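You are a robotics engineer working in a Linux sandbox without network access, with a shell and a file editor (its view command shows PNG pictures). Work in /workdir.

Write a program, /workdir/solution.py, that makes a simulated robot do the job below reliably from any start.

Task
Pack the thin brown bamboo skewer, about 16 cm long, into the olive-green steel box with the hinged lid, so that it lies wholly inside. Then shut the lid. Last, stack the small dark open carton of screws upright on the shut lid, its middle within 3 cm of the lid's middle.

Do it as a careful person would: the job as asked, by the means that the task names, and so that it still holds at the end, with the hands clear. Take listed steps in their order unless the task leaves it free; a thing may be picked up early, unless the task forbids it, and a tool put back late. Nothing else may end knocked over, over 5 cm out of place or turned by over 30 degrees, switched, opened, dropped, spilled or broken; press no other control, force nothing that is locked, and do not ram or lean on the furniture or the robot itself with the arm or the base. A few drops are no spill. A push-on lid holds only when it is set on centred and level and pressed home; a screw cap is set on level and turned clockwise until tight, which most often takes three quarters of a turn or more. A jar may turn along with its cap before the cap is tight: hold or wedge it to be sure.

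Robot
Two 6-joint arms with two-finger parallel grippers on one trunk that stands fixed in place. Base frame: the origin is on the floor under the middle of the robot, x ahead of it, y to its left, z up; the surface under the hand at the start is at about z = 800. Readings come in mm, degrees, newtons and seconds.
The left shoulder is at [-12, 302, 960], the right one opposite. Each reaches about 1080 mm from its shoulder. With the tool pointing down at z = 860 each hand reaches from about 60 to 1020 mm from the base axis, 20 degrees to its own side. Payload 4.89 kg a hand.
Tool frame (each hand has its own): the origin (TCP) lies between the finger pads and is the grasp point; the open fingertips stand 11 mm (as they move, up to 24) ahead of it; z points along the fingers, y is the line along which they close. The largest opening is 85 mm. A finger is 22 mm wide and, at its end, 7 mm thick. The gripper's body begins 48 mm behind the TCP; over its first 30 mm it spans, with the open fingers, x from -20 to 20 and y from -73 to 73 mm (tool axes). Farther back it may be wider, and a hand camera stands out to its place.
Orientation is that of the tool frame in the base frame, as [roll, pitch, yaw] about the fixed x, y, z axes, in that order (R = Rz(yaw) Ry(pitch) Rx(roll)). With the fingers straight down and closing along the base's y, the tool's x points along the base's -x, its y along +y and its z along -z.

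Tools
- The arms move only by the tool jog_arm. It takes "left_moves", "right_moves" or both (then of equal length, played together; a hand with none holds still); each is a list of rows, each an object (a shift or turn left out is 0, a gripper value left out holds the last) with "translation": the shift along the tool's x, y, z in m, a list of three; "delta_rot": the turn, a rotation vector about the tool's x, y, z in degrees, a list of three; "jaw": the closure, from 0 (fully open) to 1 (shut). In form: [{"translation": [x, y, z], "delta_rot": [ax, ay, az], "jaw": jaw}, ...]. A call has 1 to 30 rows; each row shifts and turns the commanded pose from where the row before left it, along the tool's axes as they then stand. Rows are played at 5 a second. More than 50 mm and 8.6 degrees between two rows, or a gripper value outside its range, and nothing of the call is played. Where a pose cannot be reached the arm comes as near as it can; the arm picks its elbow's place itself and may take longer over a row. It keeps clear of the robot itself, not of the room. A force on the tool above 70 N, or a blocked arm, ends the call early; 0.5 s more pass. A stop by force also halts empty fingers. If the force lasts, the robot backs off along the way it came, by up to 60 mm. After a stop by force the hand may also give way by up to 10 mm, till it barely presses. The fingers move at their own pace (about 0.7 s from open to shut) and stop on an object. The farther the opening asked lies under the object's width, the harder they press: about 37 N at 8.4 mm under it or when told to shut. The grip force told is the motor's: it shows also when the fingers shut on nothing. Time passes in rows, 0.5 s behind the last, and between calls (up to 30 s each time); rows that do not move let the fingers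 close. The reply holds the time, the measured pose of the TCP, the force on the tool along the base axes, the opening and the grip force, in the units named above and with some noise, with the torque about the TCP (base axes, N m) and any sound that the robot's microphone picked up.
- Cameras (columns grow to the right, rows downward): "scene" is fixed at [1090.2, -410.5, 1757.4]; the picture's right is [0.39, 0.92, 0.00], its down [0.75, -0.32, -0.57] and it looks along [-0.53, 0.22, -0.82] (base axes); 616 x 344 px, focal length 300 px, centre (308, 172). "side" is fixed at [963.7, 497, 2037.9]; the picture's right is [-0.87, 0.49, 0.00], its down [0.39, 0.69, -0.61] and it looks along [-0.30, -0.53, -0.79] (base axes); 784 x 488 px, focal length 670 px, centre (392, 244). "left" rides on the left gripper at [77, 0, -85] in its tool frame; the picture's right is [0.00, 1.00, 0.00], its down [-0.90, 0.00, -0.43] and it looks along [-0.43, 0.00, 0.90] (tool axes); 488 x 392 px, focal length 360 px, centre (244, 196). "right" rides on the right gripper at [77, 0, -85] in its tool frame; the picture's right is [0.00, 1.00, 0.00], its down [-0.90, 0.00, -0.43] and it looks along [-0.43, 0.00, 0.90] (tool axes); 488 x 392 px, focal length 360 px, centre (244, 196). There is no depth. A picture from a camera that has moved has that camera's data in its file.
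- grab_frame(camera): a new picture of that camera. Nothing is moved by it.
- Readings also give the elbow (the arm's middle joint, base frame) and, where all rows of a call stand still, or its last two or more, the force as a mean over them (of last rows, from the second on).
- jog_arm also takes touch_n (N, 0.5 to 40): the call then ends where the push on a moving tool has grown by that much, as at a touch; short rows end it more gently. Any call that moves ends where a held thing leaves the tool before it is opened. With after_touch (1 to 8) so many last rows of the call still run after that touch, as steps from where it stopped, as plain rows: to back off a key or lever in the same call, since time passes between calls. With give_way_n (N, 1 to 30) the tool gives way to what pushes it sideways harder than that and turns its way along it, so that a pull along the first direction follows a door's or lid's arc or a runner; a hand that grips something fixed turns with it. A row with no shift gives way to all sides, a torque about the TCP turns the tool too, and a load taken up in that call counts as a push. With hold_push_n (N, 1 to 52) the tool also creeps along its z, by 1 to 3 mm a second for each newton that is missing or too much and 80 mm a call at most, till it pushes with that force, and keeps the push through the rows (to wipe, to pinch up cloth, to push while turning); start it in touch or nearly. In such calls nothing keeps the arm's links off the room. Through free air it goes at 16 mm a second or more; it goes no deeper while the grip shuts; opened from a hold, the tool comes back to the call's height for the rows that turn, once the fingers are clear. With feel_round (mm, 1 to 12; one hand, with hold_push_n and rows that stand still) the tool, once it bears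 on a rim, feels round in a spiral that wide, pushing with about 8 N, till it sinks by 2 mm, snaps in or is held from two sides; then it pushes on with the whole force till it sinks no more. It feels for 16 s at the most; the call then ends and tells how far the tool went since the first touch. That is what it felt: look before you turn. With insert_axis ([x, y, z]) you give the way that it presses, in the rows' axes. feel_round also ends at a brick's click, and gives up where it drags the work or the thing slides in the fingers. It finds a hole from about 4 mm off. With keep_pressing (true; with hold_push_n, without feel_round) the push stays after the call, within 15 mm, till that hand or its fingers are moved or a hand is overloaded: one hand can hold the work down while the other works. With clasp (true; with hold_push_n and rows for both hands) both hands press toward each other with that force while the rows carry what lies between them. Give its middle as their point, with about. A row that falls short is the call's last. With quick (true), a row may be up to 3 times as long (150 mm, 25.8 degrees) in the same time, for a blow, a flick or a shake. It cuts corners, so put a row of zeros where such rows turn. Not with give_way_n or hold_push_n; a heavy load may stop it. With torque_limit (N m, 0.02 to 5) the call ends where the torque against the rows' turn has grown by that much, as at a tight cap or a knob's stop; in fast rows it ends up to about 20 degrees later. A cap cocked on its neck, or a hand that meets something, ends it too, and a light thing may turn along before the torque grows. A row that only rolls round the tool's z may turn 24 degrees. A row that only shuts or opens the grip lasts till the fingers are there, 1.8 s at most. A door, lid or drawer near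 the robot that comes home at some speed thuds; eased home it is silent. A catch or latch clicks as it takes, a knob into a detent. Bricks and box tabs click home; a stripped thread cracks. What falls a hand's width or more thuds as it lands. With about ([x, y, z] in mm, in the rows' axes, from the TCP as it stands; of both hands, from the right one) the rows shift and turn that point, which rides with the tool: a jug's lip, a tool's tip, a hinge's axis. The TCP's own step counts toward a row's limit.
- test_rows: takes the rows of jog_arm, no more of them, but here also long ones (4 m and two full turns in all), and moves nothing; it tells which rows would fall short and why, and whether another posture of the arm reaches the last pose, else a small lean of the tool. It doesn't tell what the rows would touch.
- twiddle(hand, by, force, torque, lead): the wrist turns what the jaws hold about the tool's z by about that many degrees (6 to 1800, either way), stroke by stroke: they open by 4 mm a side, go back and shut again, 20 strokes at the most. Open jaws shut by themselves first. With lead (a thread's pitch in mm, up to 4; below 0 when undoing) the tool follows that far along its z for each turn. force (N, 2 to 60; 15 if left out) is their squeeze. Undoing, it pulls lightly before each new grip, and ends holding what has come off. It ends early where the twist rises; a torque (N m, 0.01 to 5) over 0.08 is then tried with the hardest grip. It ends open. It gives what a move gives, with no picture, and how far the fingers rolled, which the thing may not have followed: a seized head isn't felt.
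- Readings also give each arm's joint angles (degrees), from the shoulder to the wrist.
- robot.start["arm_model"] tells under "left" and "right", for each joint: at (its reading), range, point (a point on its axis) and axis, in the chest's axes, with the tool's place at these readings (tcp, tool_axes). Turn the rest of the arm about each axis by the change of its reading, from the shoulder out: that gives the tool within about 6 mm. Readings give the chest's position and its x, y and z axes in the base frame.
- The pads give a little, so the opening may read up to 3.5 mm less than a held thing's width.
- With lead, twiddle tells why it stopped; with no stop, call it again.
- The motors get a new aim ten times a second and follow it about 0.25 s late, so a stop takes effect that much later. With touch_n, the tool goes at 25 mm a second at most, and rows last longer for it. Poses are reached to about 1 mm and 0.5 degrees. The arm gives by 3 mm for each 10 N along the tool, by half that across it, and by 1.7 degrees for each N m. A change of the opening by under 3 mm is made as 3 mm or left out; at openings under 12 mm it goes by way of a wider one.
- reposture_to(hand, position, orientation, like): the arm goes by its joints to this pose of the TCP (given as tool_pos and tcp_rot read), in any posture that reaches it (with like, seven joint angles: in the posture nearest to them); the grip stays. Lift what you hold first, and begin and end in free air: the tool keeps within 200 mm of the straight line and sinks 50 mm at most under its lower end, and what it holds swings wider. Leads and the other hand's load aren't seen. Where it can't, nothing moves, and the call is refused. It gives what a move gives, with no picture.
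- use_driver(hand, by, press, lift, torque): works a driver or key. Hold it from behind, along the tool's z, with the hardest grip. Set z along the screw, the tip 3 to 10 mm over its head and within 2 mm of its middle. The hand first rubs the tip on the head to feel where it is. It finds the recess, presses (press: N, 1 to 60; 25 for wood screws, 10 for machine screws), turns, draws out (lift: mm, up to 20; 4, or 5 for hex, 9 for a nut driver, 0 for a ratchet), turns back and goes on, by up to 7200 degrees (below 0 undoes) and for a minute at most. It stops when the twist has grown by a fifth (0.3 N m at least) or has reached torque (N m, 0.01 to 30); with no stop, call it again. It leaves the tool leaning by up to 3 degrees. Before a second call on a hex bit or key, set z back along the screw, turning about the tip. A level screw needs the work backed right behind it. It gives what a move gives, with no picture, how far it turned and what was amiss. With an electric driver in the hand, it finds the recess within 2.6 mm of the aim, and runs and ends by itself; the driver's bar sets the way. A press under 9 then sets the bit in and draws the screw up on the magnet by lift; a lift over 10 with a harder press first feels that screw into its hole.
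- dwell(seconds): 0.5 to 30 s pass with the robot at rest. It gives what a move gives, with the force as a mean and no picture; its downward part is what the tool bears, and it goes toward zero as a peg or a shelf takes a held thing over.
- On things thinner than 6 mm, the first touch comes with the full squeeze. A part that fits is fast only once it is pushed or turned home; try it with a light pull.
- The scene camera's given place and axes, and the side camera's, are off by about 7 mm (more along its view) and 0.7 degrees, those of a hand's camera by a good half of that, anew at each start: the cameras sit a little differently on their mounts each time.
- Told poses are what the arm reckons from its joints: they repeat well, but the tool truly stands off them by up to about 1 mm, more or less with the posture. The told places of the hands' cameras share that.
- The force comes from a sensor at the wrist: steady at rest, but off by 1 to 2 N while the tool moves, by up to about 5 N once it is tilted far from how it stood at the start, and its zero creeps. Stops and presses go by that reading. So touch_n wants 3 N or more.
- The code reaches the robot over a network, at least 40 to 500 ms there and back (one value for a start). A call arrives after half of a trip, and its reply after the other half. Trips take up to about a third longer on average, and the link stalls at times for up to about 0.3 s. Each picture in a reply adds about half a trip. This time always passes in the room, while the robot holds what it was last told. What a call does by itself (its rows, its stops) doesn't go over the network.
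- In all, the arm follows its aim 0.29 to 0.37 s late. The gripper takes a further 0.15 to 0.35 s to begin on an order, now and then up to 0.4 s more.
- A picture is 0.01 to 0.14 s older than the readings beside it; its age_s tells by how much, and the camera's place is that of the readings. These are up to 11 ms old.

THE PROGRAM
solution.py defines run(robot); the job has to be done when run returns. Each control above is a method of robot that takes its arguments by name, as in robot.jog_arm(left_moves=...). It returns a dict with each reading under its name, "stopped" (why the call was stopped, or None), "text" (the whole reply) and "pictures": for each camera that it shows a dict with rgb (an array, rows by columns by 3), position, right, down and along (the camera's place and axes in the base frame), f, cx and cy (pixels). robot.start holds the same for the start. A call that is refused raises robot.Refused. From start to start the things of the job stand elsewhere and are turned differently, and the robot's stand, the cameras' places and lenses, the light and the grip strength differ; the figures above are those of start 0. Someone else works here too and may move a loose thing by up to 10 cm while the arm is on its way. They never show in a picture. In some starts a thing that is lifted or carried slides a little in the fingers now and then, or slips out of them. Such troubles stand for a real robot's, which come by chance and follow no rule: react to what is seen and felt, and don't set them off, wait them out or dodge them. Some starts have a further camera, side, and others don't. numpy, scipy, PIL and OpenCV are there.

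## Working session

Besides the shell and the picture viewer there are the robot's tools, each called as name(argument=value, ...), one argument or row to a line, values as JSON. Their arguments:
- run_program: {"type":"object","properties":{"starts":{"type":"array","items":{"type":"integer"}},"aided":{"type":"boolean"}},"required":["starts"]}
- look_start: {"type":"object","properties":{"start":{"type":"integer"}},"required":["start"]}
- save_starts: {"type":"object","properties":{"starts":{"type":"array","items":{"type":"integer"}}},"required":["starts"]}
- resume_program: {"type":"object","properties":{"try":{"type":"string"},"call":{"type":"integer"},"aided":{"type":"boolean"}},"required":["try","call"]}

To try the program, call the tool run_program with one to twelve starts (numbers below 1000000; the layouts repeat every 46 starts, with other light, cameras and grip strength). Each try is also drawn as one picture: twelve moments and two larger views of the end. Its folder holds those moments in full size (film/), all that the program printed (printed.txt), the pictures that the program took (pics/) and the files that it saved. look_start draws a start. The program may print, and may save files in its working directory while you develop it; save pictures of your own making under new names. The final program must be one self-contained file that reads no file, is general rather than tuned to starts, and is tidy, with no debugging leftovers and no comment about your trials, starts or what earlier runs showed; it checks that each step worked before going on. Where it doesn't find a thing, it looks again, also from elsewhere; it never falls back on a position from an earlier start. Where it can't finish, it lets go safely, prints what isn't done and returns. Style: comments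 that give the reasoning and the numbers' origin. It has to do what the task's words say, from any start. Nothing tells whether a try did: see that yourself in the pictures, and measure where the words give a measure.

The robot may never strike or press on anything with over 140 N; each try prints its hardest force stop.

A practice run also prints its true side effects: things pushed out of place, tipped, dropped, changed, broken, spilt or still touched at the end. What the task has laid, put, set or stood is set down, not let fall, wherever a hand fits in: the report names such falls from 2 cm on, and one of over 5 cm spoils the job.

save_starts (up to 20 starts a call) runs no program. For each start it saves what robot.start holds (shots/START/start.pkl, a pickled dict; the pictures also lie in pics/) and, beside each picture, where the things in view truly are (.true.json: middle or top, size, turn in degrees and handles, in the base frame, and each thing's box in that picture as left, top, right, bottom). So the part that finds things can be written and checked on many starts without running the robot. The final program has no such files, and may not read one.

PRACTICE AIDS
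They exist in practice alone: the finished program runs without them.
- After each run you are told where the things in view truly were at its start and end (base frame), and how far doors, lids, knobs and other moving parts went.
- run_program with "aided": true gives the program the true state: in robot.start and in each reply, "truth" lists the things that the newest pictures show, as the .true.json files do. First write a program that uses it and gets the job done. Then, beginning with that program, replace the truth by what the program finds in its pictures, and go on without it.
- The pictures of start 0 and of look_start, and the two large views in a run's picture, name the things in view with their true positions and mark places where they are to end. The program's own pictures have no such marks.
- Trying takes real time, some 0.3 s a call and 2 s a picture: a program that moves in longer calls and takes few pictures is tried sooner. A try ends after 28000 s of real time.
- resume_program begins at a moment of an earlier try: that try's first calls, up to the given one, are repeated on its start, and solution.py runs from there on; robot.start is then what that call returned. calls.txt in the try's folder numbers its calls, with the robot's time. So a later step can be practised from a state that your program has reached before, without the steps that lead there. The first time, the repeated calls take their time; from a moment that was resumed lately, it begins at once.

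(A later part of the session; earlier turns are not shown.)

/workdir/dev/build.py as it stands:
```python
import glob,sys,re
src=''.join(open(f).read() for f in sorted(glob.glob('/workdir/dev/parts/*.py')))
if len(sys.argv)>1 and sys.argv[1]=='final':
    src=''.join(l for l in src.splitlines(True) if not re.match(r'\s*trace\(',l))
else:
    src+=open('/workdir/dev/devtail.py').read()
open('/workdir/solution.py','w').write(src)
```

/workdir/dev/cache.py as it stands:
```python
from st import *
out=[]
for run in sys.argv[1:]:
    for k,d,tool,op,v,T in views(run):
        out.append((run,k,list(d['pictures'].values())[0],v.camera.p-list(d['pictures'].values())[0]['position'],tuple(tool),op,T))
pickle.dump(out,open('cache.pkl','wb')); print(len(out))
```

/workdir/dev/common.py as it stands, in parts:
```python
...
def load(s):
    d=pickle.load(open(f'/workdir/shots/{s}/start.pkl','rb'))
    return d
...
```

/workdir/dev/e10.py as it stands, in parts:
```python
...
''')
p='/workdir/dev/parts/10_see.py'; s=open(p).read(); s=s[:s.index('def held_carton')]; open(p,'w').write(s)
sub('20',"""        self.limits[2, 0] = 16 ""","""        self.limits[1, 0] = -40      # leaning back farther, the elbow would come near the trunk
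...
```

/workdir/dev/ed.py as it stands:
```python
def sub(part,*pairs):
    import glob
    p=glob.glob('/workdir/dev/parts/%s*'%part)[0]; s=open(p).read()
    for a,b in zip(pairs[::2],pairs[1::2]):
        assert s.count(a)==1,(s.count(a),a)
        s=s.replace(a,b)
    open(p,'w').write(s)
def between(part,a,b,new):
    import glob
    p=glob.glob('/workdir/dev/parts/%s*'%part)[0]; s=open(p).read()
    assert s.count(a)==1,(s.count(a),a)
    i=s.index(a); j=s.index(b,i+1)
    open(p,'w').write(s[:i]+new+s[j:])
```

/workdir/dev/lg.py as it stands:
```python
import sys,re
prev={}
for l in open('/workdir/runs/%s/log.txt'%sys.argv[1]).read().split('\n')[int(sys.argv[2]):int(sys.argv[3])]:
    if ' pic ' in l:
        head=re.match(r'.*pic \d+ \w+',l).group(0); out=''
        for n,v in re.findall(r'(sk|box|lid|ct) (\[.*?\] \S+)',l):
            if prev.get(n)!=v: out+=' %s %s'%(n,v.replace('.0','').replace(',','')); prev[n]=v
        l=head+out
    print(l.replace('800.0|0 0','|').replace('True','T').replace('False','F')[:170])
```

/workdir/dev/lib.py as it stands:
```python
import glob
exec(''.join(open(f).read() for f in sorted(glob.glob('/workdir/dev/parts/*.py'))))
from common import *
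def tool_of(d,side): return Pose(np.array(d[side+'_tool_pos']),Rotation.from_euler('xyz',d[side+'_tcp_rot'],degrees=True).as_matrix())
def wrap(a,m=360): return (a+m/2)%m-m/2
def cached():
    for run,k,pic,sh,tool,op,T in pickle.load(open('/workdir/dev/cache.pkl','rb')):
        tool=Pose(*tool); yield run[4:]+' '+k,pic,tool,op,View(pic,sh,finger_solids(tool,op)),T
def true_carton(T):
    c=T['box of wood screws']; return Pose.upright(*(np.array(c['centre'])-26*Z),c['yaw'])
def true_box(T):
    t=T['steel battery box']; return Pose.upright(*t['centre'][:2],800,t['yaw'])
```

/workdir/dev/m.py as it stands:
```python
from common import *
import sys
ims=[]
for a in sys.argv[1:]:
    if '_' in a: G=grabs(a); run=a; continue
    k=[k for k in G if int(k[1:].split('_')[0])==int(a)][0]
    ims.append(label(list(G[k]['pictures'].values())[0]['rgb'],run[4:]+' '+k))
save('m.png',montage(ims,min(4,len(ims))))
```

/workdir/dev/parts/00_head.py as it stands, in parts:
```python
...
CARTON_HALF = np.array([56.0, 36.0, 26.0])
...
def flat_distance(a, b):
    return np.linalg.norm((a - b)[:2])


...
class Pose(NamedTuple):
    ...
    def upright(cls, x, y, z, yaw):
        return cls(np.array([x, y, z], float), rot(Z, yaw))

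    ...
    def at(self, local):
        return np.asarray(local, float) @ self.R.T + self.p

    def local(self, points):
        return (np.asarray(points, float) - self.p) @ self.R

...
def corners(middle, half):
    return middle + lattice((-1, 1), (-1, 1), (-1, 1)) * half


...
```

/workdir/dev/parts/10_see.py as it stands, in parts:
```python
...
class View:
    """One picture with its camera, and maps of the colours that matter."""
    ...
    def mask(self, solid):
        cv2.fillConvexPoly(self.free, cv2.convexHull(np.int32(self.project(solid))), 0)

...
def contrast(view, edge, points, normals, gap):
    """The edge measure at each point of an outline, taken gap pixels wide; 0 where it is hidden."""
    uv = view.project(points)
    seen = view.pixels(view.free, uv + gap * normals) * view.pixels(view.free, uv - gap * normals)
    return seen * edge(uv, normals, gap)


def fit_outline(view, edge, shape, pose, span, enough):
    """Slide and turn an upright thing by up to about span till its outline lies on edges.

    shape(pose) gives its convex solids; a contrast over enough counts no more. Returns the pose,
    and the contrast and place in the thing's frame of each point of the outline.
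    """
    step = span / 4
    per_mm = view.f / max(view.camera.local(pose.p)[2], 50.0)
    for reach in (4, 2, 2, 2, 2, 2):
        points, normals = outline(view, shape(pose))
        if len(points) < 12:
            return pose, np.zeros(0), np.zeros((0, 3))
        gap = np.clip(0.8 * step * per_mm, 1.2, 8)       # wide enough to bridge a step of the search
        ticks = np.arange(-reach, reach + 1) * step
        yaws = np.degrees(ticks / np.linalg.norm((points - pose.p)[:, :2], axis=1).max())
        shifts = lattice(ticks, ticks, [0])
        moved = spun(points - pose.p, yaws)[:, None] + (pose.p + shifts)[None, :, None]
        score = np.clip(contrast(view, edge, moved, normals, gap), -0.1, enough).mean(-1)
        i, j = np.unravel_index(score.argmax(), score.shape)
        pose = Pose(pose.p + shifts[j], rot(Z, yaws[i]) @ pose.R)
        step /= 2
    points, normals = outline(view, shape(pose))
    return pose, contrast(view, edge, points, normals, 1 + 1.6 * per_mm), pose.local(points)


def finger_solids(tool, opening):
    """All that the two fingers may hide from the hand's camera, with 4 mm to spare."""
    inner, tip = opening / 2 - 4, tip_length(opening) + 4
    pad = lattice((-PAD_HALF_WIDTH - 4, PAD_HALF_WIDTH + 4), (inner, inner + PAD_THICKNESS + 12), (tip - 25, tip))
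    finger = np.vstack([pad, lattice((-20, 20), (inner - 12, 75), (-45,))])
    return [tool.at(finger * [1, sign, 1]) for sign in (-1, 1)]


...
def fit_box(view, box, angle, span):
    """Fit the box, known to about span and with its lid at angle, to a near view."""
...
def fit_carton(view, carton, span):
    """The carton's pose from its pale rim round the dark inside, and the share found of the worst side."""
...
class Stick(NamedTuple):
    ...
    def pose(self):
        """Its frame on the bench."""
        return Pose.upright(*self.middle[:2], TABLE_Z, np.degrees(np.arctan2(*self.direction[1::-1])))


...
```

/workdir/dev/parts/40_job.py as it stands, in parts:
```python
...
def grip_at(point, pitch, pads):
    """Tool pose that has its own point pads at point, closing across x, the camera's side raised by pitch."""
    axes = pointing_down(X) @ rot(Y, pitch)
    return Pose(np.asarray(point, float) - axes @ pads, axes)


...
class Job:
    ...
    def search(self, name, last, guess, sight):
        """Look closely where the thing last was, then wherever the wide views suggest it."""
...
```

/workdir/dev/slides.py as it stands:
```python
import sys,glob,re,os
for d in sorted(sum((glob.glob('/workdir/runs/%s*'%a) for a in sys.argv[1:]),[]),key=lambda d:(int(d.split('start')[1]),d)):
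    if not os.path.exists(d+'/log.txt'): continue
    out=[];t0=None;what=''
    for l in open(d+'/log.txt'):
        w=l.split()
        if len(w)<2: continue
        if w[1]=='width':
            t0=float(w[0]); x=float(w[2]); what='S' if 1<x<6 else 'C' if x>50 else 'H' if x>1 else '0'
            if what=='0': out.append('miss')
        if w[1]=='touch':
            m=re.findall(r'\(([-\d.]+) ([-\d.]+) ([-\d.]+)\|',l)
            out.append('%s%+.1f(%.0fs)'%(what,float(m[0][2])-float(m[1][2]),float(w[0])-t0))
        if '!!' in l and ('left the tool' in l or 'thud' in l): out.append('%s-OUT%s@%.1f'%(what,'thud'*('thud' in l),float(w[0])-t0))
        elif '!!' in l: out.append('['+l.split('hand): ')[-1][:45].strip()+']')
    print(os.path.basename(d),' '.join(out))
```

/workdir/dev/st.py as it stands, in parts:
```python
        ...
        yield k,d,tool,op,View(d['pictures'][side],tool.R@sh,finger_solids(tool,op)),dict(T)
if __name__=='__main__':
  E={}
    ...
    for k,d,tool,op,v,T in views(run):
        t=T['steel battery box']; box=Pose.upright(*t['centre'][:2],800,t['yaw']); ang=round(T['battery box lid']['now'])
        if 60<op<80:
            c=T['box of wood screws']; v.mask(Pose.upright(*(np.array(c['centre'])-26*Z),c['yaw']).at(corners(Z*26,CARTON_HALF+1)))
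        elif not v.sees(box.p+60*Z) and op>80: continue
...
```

```bash
cd /workdir/dev; cat st.py; nproc; python3 cache.py $(cd ../runs; ls -d 01[5-9]_* 034_*) ; cat > ev1.py <<'E'
from lib import *
import lib,re,sys
from multiprocessing import Pool
src=open('parts/10_see.py').read()
i=src.index('def fit_outline'); j=src.index('def finger_solids')
old=src[i:j]
new=old.replace("score = np.clip(contrast(view, edge, moved, normals, gap), -0.1, enough).mean(-1)",
 "score = np.clip(contrast(view, edge, moved, normals, gap), -0.1, enough) @ (1 / (8+((normals @ normals.T) ** 4).sum(1)))")
new2=new.replace("per_mm = view.f / max(view.camera.local(pose.p)[2], 50.0)","per_mm = view.f / max(view.camera.local(np.vstack(shape(pose)))[:,2].mean(), 50.0)")
C=pickle.load(open('cache.pkl','rb'))
def one(n):
    run,k,pic,sh,tool,op,T=C[n]; tool=Pose(*tool); out=[]
    v=View(pic,sh,finger_solids(tool,op)); rng=np.random.default_rng(n)
    logs=open('/workdir/runs/%s/log.txt'%run).read()
    m=re.search(r'pic %d \w+.*\n\S+ (\w+) '%int(k[1:3]),logs); kind=m.group(1) if m else ''
    if kind=='refit' and op>60 and op<80:
        v.mask((tool@grip_at((0,0,30),0,(0,0,0)).inverse).at(corners(Z*26,CARTON_HALF+1))); kind='refitC'
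    if kind.startswith('refit') or kind=='box':
        if 'steel battery box' not in T or 'battery box lid' not in T: return []
        P=true_box(T); ang=T['battery box lid']['now']; f=lambda p:fit_box(v,p,ang,24 if kind=='box' else 10)[::2]; s=10 if kind=='box' else 3
    elif kind in('carton','last') and 'box of wood screws' in T and 'last [' not in m.string[m.start():m.end()+3]:
        P=true_carton(T); f=lambda p:fit_carton(v,p,20 if kind=='carton' else 12); s=8 if kind=='carton' else 3
    else: return []
    for t in range(3):
        p0=Pose.upright(*(P.p+np.r_[rng.uniform(-s,s,2),0]),P.yaw+rng.uniform(-s,s)*.3); row=[]
        for code in (old,new,new2):
            exec(code,lib.__dict__); p,sup=f(p0); row+= [flat_distance(p.p,P.p),abs(wrap(p.yaw-P.yaw)),sup]
        out.append((kind+('' if kind in('carton','last') else str(int(ang>50))),run+k,row))
    return out
if __name__=='__main__':
    R=sum(Pool().map(one,range(len(C)),8),[])
    for kind in sorted({r[0] for r in R}):
        A=np.array([r[2] for r in R if r[0]==kind]); print(kind,len(A))
        for c in range(3): print('   err',np.percentile(A[:,3*c],[50,90,99,100]).round(1),'yaw',np.percentile(A[:,3*c+1],[50,90,100]).round(1),'sup<.55',(A[:,3*c+2]<.55).sum(),'bad accepted',((A[:,3*c+2]>=.5)&(A[:,3*c]>6)).sum())
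E
time python3 ev1.py
```

```text
from lib import *
import sys
def views(run):
    s=int(run.split('start')[1]); S={k:([np.zeros(3)],[.01]) for k in('left','right')}; T={}
    G=grabs(run)
    for k,d in G.items():
        for x in d.get('truth',[]): T.setdefault(x['name'],x)
    for k,d in G.items():
        side=k.split('_')[1]; tool=tool_of(d,side); op=d[side+'_grip_width']
        for x in d.get('truth',[]): T[x['name']]=x
        if op>83:
            sh,su=camera_shift(d['pictures'][side],tool,op); S[side][0].append(sh); S[side][1].append(su**10)
        sh=np.average(S[side][0],axis=0,weights=S[side][1])
        yield k,d,tool,op,View(d['pictures'][side],tool.R@sh,finger_solids(tool,op)),dict(T)
if __name__=='__main__':
  E={}
  for run in sys.argv[1:]:
    for k,d,tool,op,v,T in views(run):
        t=T['steel battery box']; box=Pose.upright(*t['centre'][:2],800,t['yaw']); ang=round(T['battery box lid']['now'])
        if 60<op<80:
            c=T['box of wood screws']; v.mask(Pose.upright(*(np.array(c['centre'])-26*Z),c['yaw']).at(corners(Z*26,CARTON_HALF+1)))
        elif not v.sees(box.p+60*Z) and op>80: continue
        f,_,su=fit_box(v,box,ang,10)
        if su>.55:
            kind=('open' if ang else 'shut')+('far' if op>80 else 'strip' if op>60 else 'near')
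            E.setdefault(kind,[]).append([*box.local(f.p)[:2],wrap(f.yaw-box.yaw),su,*((f.p-box.p)@tool.headed(tool.yaw).R)[:2]])
  for k,e in E.items(): e=np.array(e); print(k,len(e),'mean',e.mean(0).round(2),'sd',e.std(0).round(2),'max',abs(e).max(0).round(1))
2
968
box0 180
   err [1.4 3.  3.6 3.7] yaw [0.3 0.8 1.4] sup<.55 0 bad accepted 0
   err [1.5 3.  3.6 3.7] yaw [0.3 0.7 1.4] sup<.55 0 bad accepted 0
   err [1.5 3.  3.6 3.7] yaw [0.3 0.7 1.4] sup<.55 0 bad accepted 0
box1 393
   err [1.4 3.4 7.9 8. ] yaw [0.3 0.7 1.1] sup<.55 5 bad accepted 12
   err [1.4 3.4 7.6 7.8] yaw [0.3 0.7 1. ] sup<.55 0 bad accepted 12
   err [1.4 3.4 7.6 7.8] yaw [0.3 0.7 1. ] sup<.55 0 bad accepted 12
carton 342
   err [1.7 2.8 5.6 9.1] yaw [0.3 0.7 1.9] sup<.55 12 bad accepted 0
   err [1.7 2.8 5.6 9.1] yaw [0.3 0.7 1.9] sup<.55 12 bad accepted 0
   err [1.7 2.8 5.6 9.1] yaw [0.3 0.7 1.9] sup<.55 12 bad accepted 0
last 168
   err [1.5 2.4 3.5 3.5] yaw [0.2 0.5 1.5] sup<.55 0 bad accepted 0
   err [1.5 2.4 3.5 3.5] yaw [0.2 0.5 1.6] sup<.55 0 bad accepted 0
   err [1.5 2.4 3.5 3.5] yaw [0.2 0.5 1.6] sup<.55 0 bad accepted 0
refit1 300
   err [ 2.4  4.7  7.1 14.4] yaw [0.4 1.3 2.3] sup<.55 0 bad accepted 11
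   err [2.5 4.5 7.1 8. ] yaw [0.4 1.3 2.5] sup<.55 0 bad accepted 8
   err [2.5 4.5 7.1 8. ] yaw [0.4 1.3 2.5] sup<.55 0 bad accepted 7
refitC0 132
   err [ 1.3  3.   8.3 12.4] yaw [0.3 0.9 2.3] sup<.55 6 bad accepted 0
   err [1.3 2.7 3.5 3.7] yaw [0.3 0.7 1.4] sup<.55 2 bad accepted 0
   err [1.3 2.7 3.7 3.9] yaw [0.3 0.8 2.3] sup<.55 0 bad accepted 0
real	0m59.306s
user	1m50.766s
sys	0m5.586s
```

```bash
cd /workdir/dev; cat >> ev1.py <<'E'
    seen=set()
    for kind,name,row in R:
        if (row[6]>5.5 or row[8]<.55) and name not in seen: seen.add(name); print(kind,name,np.round(row[6:],2))
E
python3 ev1.py | tail -22
python3 - <<'E'
from ed import *
sub('10',"per_mm = view.f / max(view.camera.local(pose.p)[2], 50.0)","per_mm = view.f / max(view.camera.local(np.vstack(shape(pose)))[:, 2].mean(), 50.0)",
"""        score = np.clip(contrast(view, edge, moved, normals, gap), -0.1, enough).mean(-1)
""","""        # Each direction of edge gets about the same say, or one long edge would outvote two short ones.
        weights = 1 / (8 + ((normals @ normals.T) ** 4).sum(1))
        score = np.clip(contrast(view, edge, moved, normals, gap), -0.1, enough) @ weights
""")
E
```

```text
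   err [2.5 4.5 7.1 8. ] yaw [0.4 1.3 2.5] sup<.55 0 bad accepted 8
   err [2.5 4.5 7.1 8. ] yaw [0.4 1.3 2.5] sup<.55 0 bad accepted 7
refitC0 132
   err [ 1.3  3.   8.3 12.4] yaw [0.3 0.9 2.3] sup<.55 6 bad accepted 0
   err [1.3 2.7 3.5 3.7] yaw [0.3 0.7 1.4] sup<.55 2 bad accepted 0
   err [1.3 2.7 3.7 3.9] yaw [0.3 0.8 2.3] sup<.55 0 bad accepted 0
box1 015_start10g00_left [6.66 0.39 0.83]
box1 015_start15g00_left [7.75 0.68 0.68]
carton 016_start11g08_right [2.99 0.45 0.  ]
carton 016_start14g08_left [2.62 1.52 0.  ]
refit1 016_start17g03_right [5.54 1.66 1.  ]
refit1 016_start17g06_left [7.   0.98 0.98]
refit1 016_start40g03_left [6.02 1.85 0.97]
refit1 017_start21g13_left [5.65 2.52 0.9 ]
refit1 017_start23g12_left [5.8  0.35 0.96]
refit1 017_start25g06_right [7.9  0.02 1.  ]
box1 018_start33g00_left [5.53 0.36 0.96]
carton 018_start37g12_left [3.66 0.2  0.  ]
carton 018_start37g13_right [5.61 0.47 0.  ]
box1 019_start15g00_left [7.65 0.71 0.64]
box1 034_start15g00_left [6.89 0.51 0.74]
refit1 034_start25g06_right [5.64 0.31 1.  ]
```

```bash
cd /workdir/dev; python3 m.py 016_start11 8 016_start14 8 018_start37 12 13; python3 lg.py 018_start37 0 200 | tail -18
```

```text
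123.4   pic 12 left
123.4 carton (755.0 600.9 | 25.2) 0.00
131.8   pic 13 right
131.8 carton (805.6 -603.5 | 0.2) 0.00
137.8   pic 14 right
137.8 carton (374.7 -0.4 | 89.7) 0.84
137.8 take right (374.7 -0.4 830.0|180 0 89.7) (0.0 0.0 30.0|180 0 0.0)
143.2   pic 15 right
143.2 last (375.2 0.7 | 90.1) 0.96
150.7 width 72.20
159.1   pic 16 right ct [444 138 1016] 29
159.1 refit (465.2 168.8 | -151.4) 0.94 0.00
166.8 touch (472.5 154.2 920.8|180 0 -151.5) (473.3 153.8 921.0|180 0 -151.4)
172.6   pic 17 right ct [472 154 917] 28
172.6 carton (473.2 151.9 891.0|0 0 -151.5) 0.79
172.6 refit (464.9 169.8 | -150.8) 0.96 0.00
178.2 cpu 5.04
```

View /workdir/out/m.png

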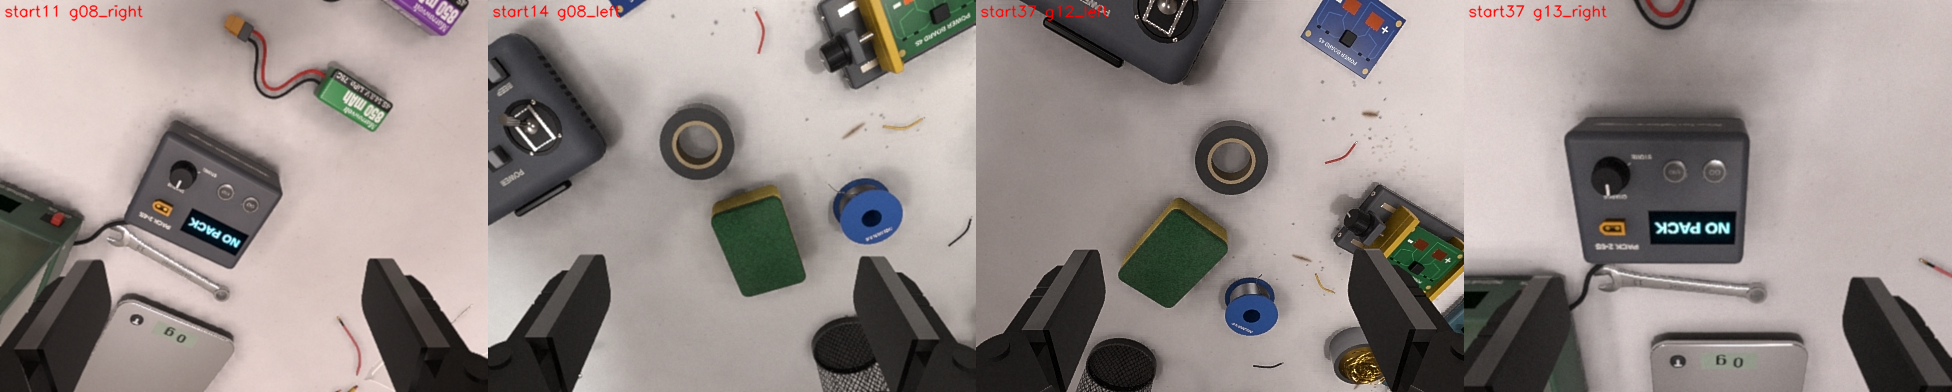

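```bash
cd /workdir/dev; python3 build.py
```

```text
(no output)
```

run_program(
  starts=[100,101,102,103,104,105,106,107,108,109,110,111],
  aided=true,
)

```text
start 100: the program ran to its end; ended at 136 s after 66 calls; force stops 0; side effects: none; picture: runs/035_start100/film.png
truly, at the start (base frame, mm): long bamboo skewer middle [846.0, -134.0, 802.0], turned -51.0 degrees; steel battery box middle [489.0, -66.0, 842.0], turned 163.0 degrees; battery box lid middle [464.0, -145.0, 949.0], turned to 105.0 degrees (shut 0.0, open 105.0); box of wood screws middle [560.0, -280.0, 826.0], turned -90.0 degrees; flight battery middle [540.0, -560.0, 814.0], turned -90.0 degrees; clockwise spare propeller middle [440.0, -560.0, 803.0], turned -78.0 degrees; flight battery middle [640.0, -560.0, 814.0], turned -90.0 degrees
truly, at the end (base frame, mm): long bamboo skewer middle [491.0, -59.0, 806.0], turned -17.0 degrees; steel battery box middle [492.0, -60.0, 842.0], turned 163.0 degrees; battery box lid middle [492.0, -58.0, 890.0], turned to -0.0 degrees (shut 0.0, open 105.0); box of wood screws middle [486.0, -75.0, 917.0], turned -18.0 degrees; anticlockwise spare propeller middle [380.0, -560.0, 803.0], turned -96.0 degrees; clockwise spare propeller middle [440.0, -560.0, 803.0], turned -78.0 degrees; marker pen middle [380.0, 760.0, 809.0], turned -80.0 degrees; flight battery middle [540.0, -560.0, 814.0], turned -90.0 degrees; stubby screwdriver middle [510.0, 720.0, 816.0], turned -110.0 degrees
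truly, parts that move: battery box lid turns from 0 (shut) to 105 (open) degrees: 105 at the start, -0 to 105 on the way, -0 at the end; front left motor turns from 0 (shut) to 360 (open) degrees: -0 at the start, -0 to -0 on the way, -0 at the end; rear left motor turns from 0 (shut) to 360 (open) degrees: 0 at the start, 0 to 0 on the way, 0 at the end; flight camera turns from 0 (shut) to 50 (open) degrees: 17 at the start, 17 to 17 on the way, 17 at the end
Done: the skewer is packed, the lid shut and the carton stacked on it.

start 101: the program ran to its end; ended at 136 s after 67 calls; force stops 0; side effects: none; picture: runs/035_start101/film.png
truly, at the start (base frame, mm): long bamboo skewer middle [896.0, -134.0, 802.0], turned -51.0 degrees; steel battery box middle [548.0, -85.0, 842.0], turned 31.0 degrees; battery box lid middle [505.0, -14.0, 949.0], turned to 105.0 degrees (shut 0.0, open 105.0); box of wood screws middle [435.0, -291.0, 826.0], turned -90.0 degrees; blue battery plug middle [685.0, 71.0, 804.0], turned 0.0 degrees; flight battery middle [685.0, 200.0, 814.0], turned -90.0 degrees; red lead of the blue battery middle [696.0, 124.0, 804.0]; black lead of the blue battery middle [706.0, 125.0, 803.0]
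truly, at the end (base frame, mm): long bamboo skewer middle [551.0, -85.0, 806.0], turned 32.0 degrees; steel battery box middle [549.0, -87.0, 842.0], turned 31.0 degrees; battery box lid middle [550.0, -89.0, 890.0], turned to -0.0 degrees (shut 0.0, open 105.0); box of wood screws middle [540.0, -74.0, 917.0], turned 31.0 degrees; anticlockwise spare propeller middle [430.0, -560.0, 803.0], turned -96.0 degrees; clockwise spare propeller middle [490.0, -560.0, 803.0], turned -78.0 degrees; marker pen middle [430.0, 760.0, 809.0], turned -80.0 degrees
truly, parts that move: battery box lid turns from 0 (shut) to 105 (open) degrees: 105 at the start, -0 to 105 on the way, -0 at the end; front left motor turns from 0 (shut) to 360 (open) degrees: -0 at the start, -0 to -0 on the way, -0 at the end; rear left motor turns from 0 (shut) to 360 (open) degrees: 0 at the start, 0 to 0 on the way, 0 at the end; flight camera turns from 0 (shut) to 50 (open) degrees: 17 at the start, 17 to 17 on the way, 17 at the end
Done: the skewer is packed, the lid shut and the carton stacked on it.

start 102: the program ran to its end; ended at 224 s after 91 calls; force stops 0; side effects: none; picture: runs/035_start102/film.png
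truly, at the start (base frame, mm): long bamboo skewer middle [946.0, -84.0, 802.0], turned -51.0 degrees; steel battery box middle [630.0, 281.0, 842.0], turned -83.0 degrees; battery box lid middle [712.0, 291.0, 949.0], turned to 105.0 degrees (shut 0.0, open 105.0); box of wood screws middle [589.0, -5.0, 826.0], turned -90.0 degrees
truly, at the end (base frame, mm): long bamboo skewer middle [629.0, 282.0, 806.0], turned 96.0 degrees; steel battery box middle [627.0, 282.0, 842.0], turned -83.0 degrees; battery box lid middle [625.0, 281.0, 890.0], turned to -0.0 degrees (shut 0.0, open 105.0); box of wood screws middle [644.0, 282.0, 917.0], turned 97.0 degrees; anticlockwise spare propeller middle [480.0, -510.0, 803.0], turned -96.0 degrees
truly, parts that move: battery box lid turns from 0 (shut) to 105 (open) degrees: 105 at the start, -0 to 105 on the way, -0 at the end; arming switch slides from 0 (shut) to 10 (open) mm: 0 at the start, 0 to 0 on the way, 0 at the end; pitch stick turns from -26 (shut) to 26 (open) degrees: 0 at the start, 0 to 0 on the way, 0 at the end; radio power switch slides from 0 (shut) to 10 (open) mm: 0 at the start, 0 to 0 on the way, 0 at the end; flight camera turns from 0 (shut) to 50 (open) degrees: 17 at the start, 17 to 17 on the way, 17 at the end; front left motor turns from 0 (shut) to 360 (open) degrees: -0 at the start, -0 to -0 on the way, -0 at the end; throttle stick turns from -26 (shut) to 26 (open) degrees: -26 at the start, -26 to -26 on the way, -26 at the end; rear left motor turns from 0 (shut) to 360 (open) degrees: 0 at the start, 0 to 0 on the way, 0 at the end
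Done: the skewer is packed, the lid shut and the carton stacked on it.

start 103: the program ran to its end; ended at 132 s after 66 calls; force stops 0; side effects: none; picture: runs/035_start103/film.png
truly, at the start (base frame, mm): long bamboo skewer middle [896.0, -34.0, 802.0], turned -51.0 degrees; steel battery box middle [517.0, -33.0, 842.0], turned 30.0 degrees; battery box lid middle [475.0, 39.0, 949.0], turned to 105.0 degrees (shut 0.0, open 105.0); box of wood screws middle [421.0, -277.0, 826.0], turned -90.0 degrees
truly, at the end (base frame, mm): long bamboo skewer middle [515.0, -37.0, 806.0], turned 30.0 degrees; steel battery box middle [517.0, -34.0, 842.0], turned 31.0 degrees; battery box lid middle [518.0, -36.0, 890.0], turned to -0.0 degrees (shut 0.0, open 105.0); box of wood screws middle [506.0, -21.0, 917.0], turned 30.0 degrees
truly, parts that move: battery box lid turns from 0 (shut) to 105 (open) degrees: 105 at the start, -0 to 105 on the way, -0 at the end; front left motor turns from 0 (shut) to 360 (open) degrees: -0 at the start, -0 to -0 on the way, -0 at the end; rear left motor turns from 0 (shut) to 360 (open) degrees: 0 at the start, 0 to 0 on the way, 0 at the end; charger mode dial turns from 0 (shut) to 120 (open) degrees: 120 at the start, 120 to 120 on the way, 120 at the end; charger end key slides from 0 (shut) to 2 (open) mm: -0 at the start, -0 to -0 on the way, -0 at the end; charger go key slides from 0 (shut) to 2 (open) mm: -0 at the start, -0 to -0 on the way, -0 at the end
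Done: the skewer is packed, the lid shut and the carton stacked on it.

start 104: the program ran to its end; ended at 167 s after 82 calls; force stops 0; side effects: none; picture: runs/035_start104/film.png
truly, at the start (base frame, mm): long bamboo skewer middle [846.0, -134.0, 802.0], turned -51.0 degrees; steel battery box middle [491.0, 32.0, 842.0], turned -179.0 degrees; battery box lid middle [492.0, -51.0, 949.0], turned to 105.0 degrees (shut 0.0, open 105.0); box of wood screws middle [446.0, -270.0, 826.0], turned -90.0 degrees
truly, at the end (base frame, mm): long bamboo skewer middle [489.0, 37.0, 806.0], turned 2.0 degrees; steel battery box middle [491.0, 37.0, 842.0], turned -178.0 degrees; battery box lid middle [491.0, 39.0, 890.0], turned to -0.0 degrees (shut 0.0, open 105.0); box of wood screws middle [490.0, 22.0, 917.0], turned 2.0 degrees; anticlockwise spare propeller middle [380.0, -560.0, 803.0], turned -96.0 degrees; clockwise spare propeller middle [440.0, -560.0, 803.0], turned -78.0 degrees; marker pen middle [380.0, 760.0, 809.0], turned -80.0 degrees; flight battery middle [540.0, -560.0, 814.0], turned -90.0 degrees; stubby screwdriver middle [510.0, 720.0, 816.0], turned -110.0 degrees
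truly, parts that move: battery box lid turns from 0 (shut) to 105 (open) degrees: 105 at the start, -0 to 105 on the way, -0 at the end; front left motor turns from 0 (shut) to 360 (open) degrees: -0 at the start, -0 to -0 on the way, -0 at the end; rear left motor turns from 0 (shut) to 360 (open) degrees: 0 at the start, 0 to 0 on the way, 0 at the end; flight camera turns from 0 (shut) to 50 (open) degrees: 17 at the start, 17 to 17 on the way, 17 at the end; arming switch slides from 0 (shut) to 10 (open) mm: 0 at the start, 0 to 0 on the way, 0 at the end; pitch stick turns from -26 (shut) to 26 (open) degrees: 0 at the start, 0 to 0 on the way, 0 at the end
Done: the skewer is packed, the lid shut and the carton stacked on it.

start 105: the program ran to its end; ended at 180 s after 84 calls; force stops 0; side effects: none; picture: runs/035_start105/film.png
truly, at the start (base frame, mm): long bamboo skewer middle [896.0, -84.0, 802.0], turned -51.0 degrees; steel battery box middle [507.0, 412.0, 842.0], turned -90.0 degrees; battery box lid middle [590.0, 413.0, 949.0], turned to 105.0 degrees (shut 0.0, open 105.0); box of wood screws middle [596.0, -146.0, 826.0], turned -90.0 degrees; beeper switch middle [679.0, 560.0, 840.0], slid to 0.0 (shut 0.0, open 10.0); throttle stick middle [714.0, 553.0, 849.0], turned to -26.0 degrees (shut -26.0, open 26.0); pitch stick middle [723.0, 467.0, 851.0], turned to 0.0 degrees (shut -26.0, open 26.0); radio power switch middle [727.0, 515.0, 840.0], slid to 0.0 (shut 0.0, open 10.0); radio transmitter middle [719.0, 510.0, 818.0], turned -90.0 degrees; circuit board middle [665.0, 680.0, 804.0], turned -90.0 degrees; stubby screwdriver middle [560.0, 770.0, 816.0], turned -110.0 degrees
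truly, at the end (base frame, mm): long bamboo skewer middle [504.0, 416.0, 806.0], turned -90.0 degrees; steel battery box middle [505.0, 413.0, 842.0], turned -89.0 degrees; battery box lid middle [502.0, 413.0, 890.0], turned to -0.0 degrees (shut 0.0, open 105.0); box of wood screws middle [521.0, 415.0, 917.0], turned -89.0 degrees; anticlockwise spare propeller middle [430.0, -510.0, 803.0], turned -96.0 degrees; clockwise spare propeller middle [490.0, -510.0, 803.0], turned -78.0 degrees
truly, parts that move: battery box lid turns from 0 (shut) to 105 (open) degrees: 105 at the start, -0 to 105 on the way, -0 at the end; beeper switch slides from 0 (shut) to 10 (open) mm: 0 at the start, 0 to 0 on the way, 0 at the end; throttle stick turns from -26 (shut) to 26 (open) degrees: -26 at the start, -26 to -26 on the way, -26 at the end; pitch stick turns from -26 (shut) to 26 (open) degrees: 0 at the start, 0 to 0 on the way, 0 at the end; radio power switch slides from 0 (shut) to 10 (open) mm: 0 at the start, 0 to 0 on the way, 0 at the end; front left motor turns from 0 (shut) to 360 (open) degrees: -0 at the start, -0 to -0 on the way, -0 at the end; rear left motor turns from 0 (shut) to 360 (open) degrees: 0 at the start, 0 to 0 on the way, 0 at the end; board holder thumbscrew turns from 0 (shut) to 300 (open) degrees: 300 at the start, 300 to 300 on the way, 300 at the end
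Setback: what the hand held has slipped out.
Done: the skewer is packed, the lid shut and the carton stacked on it.

start 106: the program ran to its end; ended at 149 s after 64 calls; force stops 0; side effects: none; picture: runs/035_start106/film.png
truly, at the start (base frame, mm): long bamboo skewer middle [846.0, -84.0, 802.0], turned -51.0 degrees; steel battery box middle [499.0, 196.0, 842.0], turned 121.0 degrees; battery box lid middle [428.0, 153.0, 949.0], turned to 105.0 degrees (shut 0.0, open 105.0); box of wood screws middle [441.0, -302.0, 826.0], turned -90.0 degrees; arming switch middle [629.0, 470.0, 840.0], slid to 0.0 (shut 0.0, open 10.0)
truly, at the end (base frame, mm): long bamboo skewer middle [500.0, 198.0, 806.0], turned -58.0 degrees; steel battery box middle [500.0, 198.0, 842.0], turned 122.0 degrees; battery box lid middle [502.0, 199.0, 890.0], turned to -0.0 degrees (shut 0.0, open 105.0); box of wood screws middle [485.0, 190.0, 917.0], turned -58.0 degrees; anticlockwise spare propeller middle [380.0, -510.0, 803.0], turned -96.0 degrees; clockwise spare propeller middle [440.0, -510.0, 803.0], turned -78.0 degrees; purple battery plug middle [540.0, -639.0, 804.0], turned 0.0 degrees
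truly, parts that move: battery box lid turns from 0 (shut) to 105 (open) degrees: 105 at the start, -0 to 105 on the way, -0 at the end; arming switch slides from 0 (shut) to 10 (open) mm: 0 at the start, 0 to 0 on the way, 0 at the end; pitch stick turns from -26 (shut) to 26 (open) degrees: 0 at the start, 0 to 0 on the way, 0 at the end; front left motor turns from 0 (shut) to 360 (open) degrees: -0 at the start, -0 to -0 on the way, -0 at the end; flight camera turns from 0 (shut) to 50 (open) degrees: 17 at the start, 17 to 17 on the way, 17 at the end; rear left motor turns from 0 (shut) to 360 (open) degrees: 0 at the start, 0 to 0 on the way, 0 at the end; front right motor turns from 0 (shut) to 360 (open) degrees: -0 at the start, -0 to -0 on the way, -0 at the end; quadcopter battery connector turns from -10 (shut) to 60 (open) degrees: -0 at the start, -0 to -0 on the way, -0 at the end
Done: the skewer is packed, the lid shut and the carton stacked on it.

start 107: the program ran to its end; ended at 220 s after 92 calls; force stops 0; side effects: none; picture: runs/035_start107/film.png
truly, at the start (base frame, mm): long bamboo skewer middle [946.0, -34.0, 802.0], turned -51.0 degrees; steel battery box middle [509.0, 4.0, 842.0], turned -11.0 degrees; battery box lid middle [524.0, 86.0, 949.0], turned to 105.0 degrees (shut 0.0, open 105.0); box of wood screws middle [670.0, -139.0, 826.0], turned -90.0 degrees
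truly, at the end (base frame, mm): long bamboo skewer middle [512.0, 0.0, 806.0], turned 170.0 degrees; steel battery box middle [509.0, 1.0, 842.0], turned -10.0 degrees; battery box lid middle [509.0, -1.0, 890.0], turned to -0.0 degrees (shut 0.0, open 105.0); box of wood screws middle [515.0, 17.0, 917.0], turned 170.0 degrees
truly, parts that move: battery box lid turns from 0 (shut) to 105 (open) degrees: 105 at the start, -0 to 105 on the way, -0 at the end; front left motor turns from 0 (shut) to 360 (open) degrees: -0 at the start, -0 to -0 on the way, -0 at the end; tape lock slides from 0 (shut) to 5 (open) mm: 0 at the start, 0 to 0 on the way, 0 at the end; flight camera turns from 0 (shut) to 50 (open) degrees: 17 at the start, 17 to 17 on the way, 17 at the end
Done: the skewer is packed, the lid shut and the carton stacked on it.

start 108: the program ran to its end; ended at 143 s after 66 calls; force stops 0; side effects: none; picture: runs/035_start108/film.png
truly, at the start (base frame, mm): long bamboo skewer middle [846.0, -34.0, 802.0], turned -51.0 degrees; steel battery box middle [471.0, 19.0, 842.0], turned 93.0 degrees; battery box lid middle [388.0, 15.0, 949.0], turned to 105.0 degrees (shut 0.0, open 105.0); box of wood screws middle [435.0, -193.0, 826.0], turned -90.0 degrees; flight battery middle [540.0, -460.0, 814.0], turned -90.0 degrees
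truly, at the end (base frame, mm): long bamboo skewer middle [473.0, 17.0, 806.0], turned -87.0 degrees; steel battery box middle [474.0, 18.0, 842.0], turned 93.0 degrees; battery box lid middle [476.0, 18.0, 890.0], turned to -0.0 degrees (shut 0.0, open 105.0); box of wood screws middle [458.0, 18.0, 917.0], turned -87.0 degrees; purple battery plug middle [540.0, -589.0, 804.0], turned 0.0 degrees
truly, parts that move: battery box lid turns from 0 (shut) to 105 (open) degrees: 105 at the start, -0 to 105 on the way, -0 at the end; front left motor turns from 0 (shut) to 360 (open) degrees: -0 at the start, -0 to -0 on the way, -0 at the end; rear left motor turns from 0 (shut) to 360 (open) degrees: 0 at the start, 0 to 0 on the way, 0 at the end; flight camera turns from 0 (shut) to 50 (open) degrees: 17 at the start, 17 to 17 on the way, 17 at the end
Done: the skewer is packed, the lid shut and the carton stacked on it.

start 109: the program ran to its end; ended at 163 s after 69 calls; force stops 0; side effects: none; picture: runs/035_start109/film.png
truly, at the start (base frame, mm): long bamboo skewer middle [896.0, -84.0, 802.0], turned -51.0 degrees; steel battery box middle [437.0, 85.0, 842.0], turned -85.0 degrees; battery box lid middle [520.0, 92.0, 949.0], turned to 105.0 degrees (shut 0.0, open 105.0); box of wood screws middle [464.0, -100.0, 826.0], turned -90.0 degrees; flight battery middle [685.0, 250.0, 814.0], turned -90.0 degrees
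truly, at the end (base frame, mm): long bamboo skewer middle [441.0, 88.0, 806.0], turned 94.0 degrees; steel battery box middle [437.0, 86.0, 842.0], turned -85.0 degrees; battery box lid middle [435.0, 86.0, 890.0], turned to -0.0 degrees (shut 0.0, open 105.0); box of wood screws middle [453.0, 85.0, 917.0], turned 95.0 degrees; anticlockwise spare propeller middle [430.0, -510.0, 803.0], turned -96.0 degrees; clockwise spare propeller middle [490.0, -510.0, 803.0], turned -78.0 degrees
truly, parts that move: battery box lid turns from 0 (shut) to 105 (open) degrees: 105 at the start, -0 to 105 on the way, -0 at the end; front left motor turns from 0 (shut) to 360 (open) degrees: -0 at the start, -0 to -0 on the way, -0 at the end; flight camera turns from 0 (shut) to 50 (open) degrees: 17 at the start, 17 to 17 on the way, 17 at the end; quadcopter battery connector turns from -10 (shut) to 60 (open) degrees: -0 at the start, -0 to -0 on the way, -0 at the end
Done: the skewer is packed, the lid shut and the carton stacked on it.

start 110: the program ran to its end; ended at 153 s after 68 calls; force stops 0; side effects: none; picture: runs/035_start110/film.png
truly, at the start (base frame, mm): long bamboo skewer middle [846.0, -84.0, 802.0], turned -51.0 degrees; steel battery box middle [423.0, 328.0, 842.0], turned -134.0 degrees; battery box lid middle [482.0, 270.0, 949.0], turned to 105.0 degrees (shut 0.0, open 105.0); box of wood screws middle [503.0, -346.0, 826.0], turned -90.0 degrees; arming switch middle [629.0, 470.0, 840.0], slid to 0.0 (shut 0.0, open 10.0); throttle stick middle [664.0, 553.0, 849.0], turned to -26.0 degrees (shut -26.0, open 26.0); pitch stick middle [673.0, 467.0, 851.0], turned to 0.0 degrees (shut -26.0, open 26.0);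 beeper switch middle [629.0, 560.0, 840.0], slid to 0.0 (shut 0.0, open 10.0); radio power switch middle [677.0, 515.0, 840.0], slid to 0.0 (shut 0.0, open 10.0); radio transmitter middle [669.0, 510.0, 818.0], turned -90.0 degrees; circuit board middle [615.0, 680.0, 804.0], turned -90.0 degrees; insulating tape middle [750.0, 650.0, 809.0], turned -90.0 degrees; flight battery middle [635.0, 250.0, 814.0], turned -90.0 degrees
truly, at the end (base frame, mm): long bamboo skewer middle [422.0, 330.0, 806.0], turned 46.0 degrees; steel battery box middle [421.0, 328.0, 842.0], turned -134.0 degrees; battery box lid middle [419.0, 329.0, 890.0], turned to -0.0 degrees (shut 0.0, open 105.0); box of wood screws middle [433.0, 314.0, 917.0], turned 46.0 degrees; anticlockwise spare propeller middle [380.0, -510.0, 803.0], turned -96.0 degrees; clockwise spare propeller middle [440.0, -510.0, 803.0], turned -78.0 degrees; purple battery plug middle [540.0, -639.0, 804.0], turned 0.0 degrees
truly, parts that move: battery box lid turns from 0 (shut) to 105 (open) degrees: 105 at the start, -0 to 105 on the way, -0 at the end; arming switch slides from 0 (shut) to 10 (open) mm: 0 at the start, 0 to 0 on the way, 0 at the end; throttle stick turns from -26 (shut) to 26 (open) degrees: -26 at the start, -26 to -26 on the way, -26 at the end; pitch stick turns from -26 (shut) to 26 (open) degrees: 0 at the start, 0 to 0 on the way, 0 at the end; beeper switch slides from 0 (shut) to 10 (open) mm: 0 at the start, 0 to 0 on the way, 0 at the end; radio power switch slides from 0 (shut) to 10 (open) mm: 0 at the start, 0 to 0 on the way, 0 at the end; front left motor turns from 0 (shut) to 360 (open) degrees: -0 at the start, -0 to -0 on the way, -0 at the end; rear left motor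 turns from 0 (shut) to 360 (open) degrees: 0 at the start, 0 to 0 on the way, 0 at the end
Done: the skewer is packed, the lid shut and the carton stacked on it.

start 111: the program ran to its end; ended at 175 s after 73 calls; force stops 0; side effects: none; picture: runs/035_start111/film.png
truly, at the start (base frame, mm): long bamboo skewer middle [946.0, -134.0, 802.0], turned -51.0 degrees; steel battery box middle [533.0, 334.0, 842.0], turned 66.0 degrees; battery box lid middle [457.0, 367.0, 949.0], turned to 105.0 degrees (shut 0.0, open 105.0); box of wood screws middle [628.0, 42.0, 826.0], turned -90.0 degrees; anticlockwise spare propeller middle [480.0, -560.0, 803.0], turned -96.0 degrees; clockwise spare propeller middle [540.0, -560.0, 803.0], turned -78.0 degrees; beeper switch middle [729.0, 510.0, 840.0], slid to 0.0 (shut 0.0, open 10.0); arming switch middle [729.0, 420.0, 840.0], slid to 0.0 (shut 0.0, open 10.0); flight battery middle [640.0, -560.0, 814.0], turned -90.0 degrees; throttle stick middle [764.0, 503.0, 849.0], turned to -26.0 degrees (shut -26.0, open 26.0)
truly, at the end (base frame, mm): long bamboo skewer middle [531.0, 331.0, 806.0], turned 68.0 degrees; steel battery box middle [533.0, 331.0, 842.0], turned 66.0 degrees; battery box lid middle [535.0, 330.0, 890.0], turned to -0.0 degrees (shut 0.0, open 105.0); box of wood screws middle [516.0, 337.0, 917.0], turned -114.0 degrees; anticlockwise spare propeller middle [480.0, -560.0, 803.0], turned -96.0 degrees; clockwise spare propeller middle [540.0, -560.0, 803.0], turned -78.0 degrees
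truly, parts that move: battery box lid turns from 0 (shut) to 105 (open) degrees: 105 at the start, -0 to 105 on the way, -0 at the end; beeper switch slides from 0 (shut) to 10 (open) mm: 0 at the start, 0 to 0 on the way, 0 at the end; arming switch slides from 0 (shut) to 10 (open) mm: 0 at the start, 0 to 0 on the way, 0 at the end; throttle stick turns from -26 (shut) to 26 (open) degrees: -26 at the start, -26 to -26 on the way, -26 at the end; pitch stick turns from -26 (shut) to 26 (open) degrees: 0 at the start, 0 to 0 on the way, 0 at the end; radio power switch slides from 0 (shut) to 10 (open) mm: 0 at the start, 0 to 0 on the way, 0 at the end; front left motor turns from 0 (shut) to 360 (open) degrees: -0 at the start, -0 to -0 on the way, -0 at the end; flight camera turns from 0 (shut) to 50 (open) degrees: 17 at the start, 17 to 17 on the way, 17 at the end
Done: the skewer is packed, the lid shut and the carton stacked on it.
```

```bash
cd /workdir/dev; python3 sm.py 035; python3 slides.py 035; python3 lg.py 035_start100 0 22;  python3 lg.py 035_start104 0 32
```

```text
035_start100 sk [ 1. -1.] ct [ 1. 16.] d=18 z=917 pics 13   box 0.96 last 0.94 135.6 cpu 7.84
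035_start101 sk [3. 1.] ct [-1. 16.] d=18 z=917 pics 13   box 0.99 last 0.94 136.2 cpu 8.49
035_start102 sk [0. 2.] ct [ 2. 17.] d=19 z=917 pics 16 relay  box 0.92 last 0.97 223.4 cpu 8.83
035_start103 sk [-3. -2.] ct [-3. 17.] d=19 z=917 pics 14   box 0.67 last 0.96 132.2 cpu 8.86
035_start104 sk [ 2. -0.] ct [ 2. 15.] d=17 z=917 pics 19   box 0.99 last 0.94 166.6 cpu 8.65
035_start105 sk [-3. -1.] ct [-2. 16.] d=19 z=917 pics 16   box 0.99 last 1.0 179.7 cpu 9.50
      117.3    !! [heard: thud] stopped in row 9 (left hand): the held thing left the tool; the commanded pose is now the measured one
035_start106 sk [0. 0.] ct [ 1. 17.] d=19 z=917 pics 13   box 0.99 last 1.0 148.7 cpu 8.38
      88.8    !! [heard: thud] None
035_start107 sk [ 3. -0.] ct [ 3. 17.] d=19 z=917 pics 16 relay  box 0.92 last 0.97 219.8 cpu 9.28
035_start108 sk [-1.  1.] ct [ 1. 16.] d=18 z=917 pics 13   box 1.0 last 0.97 143.1 cpu 7.85
035_start109 sk [-2.  4.] ct [ 2. 16.] d=18 z=917 pics 13   box 0.98 last 0.96 163.1 cpu 7.53
035_start110 sk [-2. -1.] ct [ 2. 18.] d=21 z=917 pics 13   box 0.97 last 0.87 153.2 cpu 8.06
035_start111 sk [-1.  2.] ct [-1. 18.] d=20 z=917 pics 13   box 0.86 last 0.94 175.2 cpu 8.54
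035_start100 S+1.9(17s) C-0.3(18s)
035_start101 S+0.1(17s) C+0.1(19s)
035_start102 S-0.3(15s) S+0.6(20s) C+3.6(22s)
035_start103 S+0.9(17s) C+6.3(16s)
035_start104 S+0.9(21s) C-0.5(20s)
035_start105 S+1.8(20s) C-OUTthud@4.5 C+4.8(18s)
035_start106 S+0.8(19s) H-OUTthud@14.0 C-0.1(18s)
035_start107 S-0.2(25s) S+0.5(26s) C+0.4(18s)
035_start108 S+0.6(21s) C-0.3(17s)
035_start109 S+4.1(20s) C+6.5(20s)
035_start110 S+0.7(21s) C+0.2(21s)
035_start111 S+1.1(29s) C-0.3(17s)
7.4   pic 0 right sk [846 -134 802] -51 box [489 -66 842] 163 lid [464 -145 949] 105 ct [560 -280 826] -90
7.4 box (489.6 -63.8 | 162.5) 1.00 105.00
12.2   pic 1 right
12.2 sticks [[(850.3 -133.5 | -50.9) 144 [T T]]]
12.2 take right (808.7 -82.3 824.8|180 0 129.1) (66.0 0.0 24.8|180 0 0.0)
19.9   pic 2 right
19.9 last [[(843.4 -128.3 | -50.7) 136.00 [T F]]]
29.9 width 3.90
37.8   pic 3 right sk [459 -54 1042] -18
37.8 refit (491.0 -65.4 | 162.5) 1.00 105.00
47.2 touch (427.0 -45.3 830.7|180 0 162.7) (428.0 -45.6 828.8|180 0 162.5)
56.4   pic 4 right sk [488 -64 806] -17 box [489 -65 842] 162 lid [464 -144 949] 105
56.4 sticks [[(492.8 -63.6 | -17.7) 154 [T T]]]
58.1   pic 5 right
58.1 box (489.8 -63.5 | 162.1) 1.00 105.00
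58.1 swing right [1 30 0 0]
61.8   pic 6 right
61.8 refit (491.4 -59.1 | 162.3) 0.98 105.00
61.8    test every row is in reach
67.5 width 8.10 [ 2.5  1.5 -2.8]
80.4 swung (503.7 -22.9 931.9|-180 -0 162.1) (502.8 -23.2 932.5|180 0 162.2) [-3.8 -1.5  6.9]
85.8   pic 7 right sk [490 -60 806] -17 box [491 -61 842] 162 lid [492 -59 890] -0
5.4   pic 0 left sk [846 -134 802] -51 box [491 32 842] -179 lid [492 -51 949] 105 ct [446 -270 826] -90
5.4 box (489.8 34.4 | -178.8) 1.00 105.00
10.4   pic 1 left
10.4 sticks [[(847.8 -134.6 | -50.6) 148 [T T]]]
10.4 take left (805.8 -83.7 824.8|180 0 129.4) (66.0 0.0 24.8|180 0 0.0)
18.6   pic 2 left
18.6 last [[(836.8 -121.2 | -50.4) 117.00 [T F]]]
31.0 width 4.10
38.4   pic 3 left sk [459 35 1041] 1
38.4 refit (491.1 34.1 | -178.7) 1.00 105.00
51.6 touch (424.1 31.4 829.7|-180 -0 -178.7) (425.1 32.6 828.8|-180 0 -178.7)
61.1   pic 4 left sk [489 33 806] 1 box [491 33 842] -179 lid [492 -50 949] 105
61.1 sticks [[(325.7 159.9 | 90.1) 140 [T F]] [(491.1 35.3 | 1.6) 154 [T T]] [(326.6 -103.6 | 90.3) 126 [F T]]]
64.2   pic 5 left
64.2 sticks [[(486.5 86.5 | 0.8) 64 [T F]]]
69.3   pic 6 left
69.3 sticks []
70.8   pic 7 left
70.8 sticks []
72.3   pic 8 left
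72.3 sticks []
76.9   pic 9 left
79.8   pic 10 left
79.8 sticks [[(489.8 34.3 | 1.5) 154 [T T]]]
81.7   pic 11 left
81.7 box (489.2 33.5 | -178.9) 1.00 105.00
81.7 swing left [1 30 0 0]
86.5   pic 12 left
86.5 refit (490.6 38.3 | -178.8) 1.00 105.00
86.5    test every row is in reach
93.1 width 8.10 [ 0.1  1.2 -0.9]
106.3 swung (489.3 76.7 931.1|-179 0 -178.6) (489.1 75.9 932.5|-180 0 -178.8) [-1.4 -3.1  4.3]
```

```bash
cd /workdir/dev; python3 m.py 035_start104 4 5 12 035_start100 6; python3 lg.py 035_start106 0 32 | grep -A6 "swing"; cat > ev2.py <<'E'
from st import *
import re,glob,os
E=[]
for d in sorted(glob.glob('/workdir/runs/01[789]_*')+glob.glob('/workdir/runs/03[45]_*')):
    L=open(d+'/log.txt').read()
    for m in re.finditer(r' box \((\S+) (\S+) 800.0\|0 0 (\S+)\).*\n\S+ swing (\w+) \[(.*)\]\n.*pic (\d+) \w+.*box \[(\S+), (\S+), \S+\] (\S+).*\n\S+ refit \((\S+) (\S+) 800.0\|0 0 (\S+)\)',L):
        g=m.groups(); T=Pose.upright(float(g[6]),float(g[7]),0,float(g[8]))
        a=T.local([float(g[0]),float(g[1]),0]); b=T.local([float(g[9]),float(g[10]),0]); side=float(g[4].split()[0])
        E.append([a[0],a[1],wrap(float(g[2])-T.yaw),b[0]*side,b[1],wrap(float(g[11])-T.yaw)*side])
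E=np.array(E); print(len(E),E.mean(0).round(2),E.std(0).round(2),abs(E).max(0).round(1))
for w in (0,.25,.5): e=E[:,1]*(1-w)+w*E[:,4]; print(w,e.mean().round(2),e.std().round(2),abs(e).max().round(1))
E
python3 ev2.py
```

```text
64.1 swing left [1 30 0 0]
68.0   pic 6 left
68.0 refit (499.7 195.7 | 121.7) 0.96 105.00
68.0    test every row is in reach
74.8 width 8.10 [ 0.2 -0.1  1.7]
87.2 swung (534.5 216.2 929.5|-180 0 121.4) (533.9 216.1 932.5|180 0 121.5) [1.4 0.7 1.2]
88.8    !! [heard: thud] None
51 [ 0.1   0.16 -0.14  1.24 -1.58 -0.12] [1.24 1.26 0.37 2.06 2.06 0.49] [3.7 4.  1.1 7.3 6.4 1.4]
0 0.16 1.26 4.0
0.25 -0.27 1.27 4.4
0.5 -0.71 1.44 4.8
```

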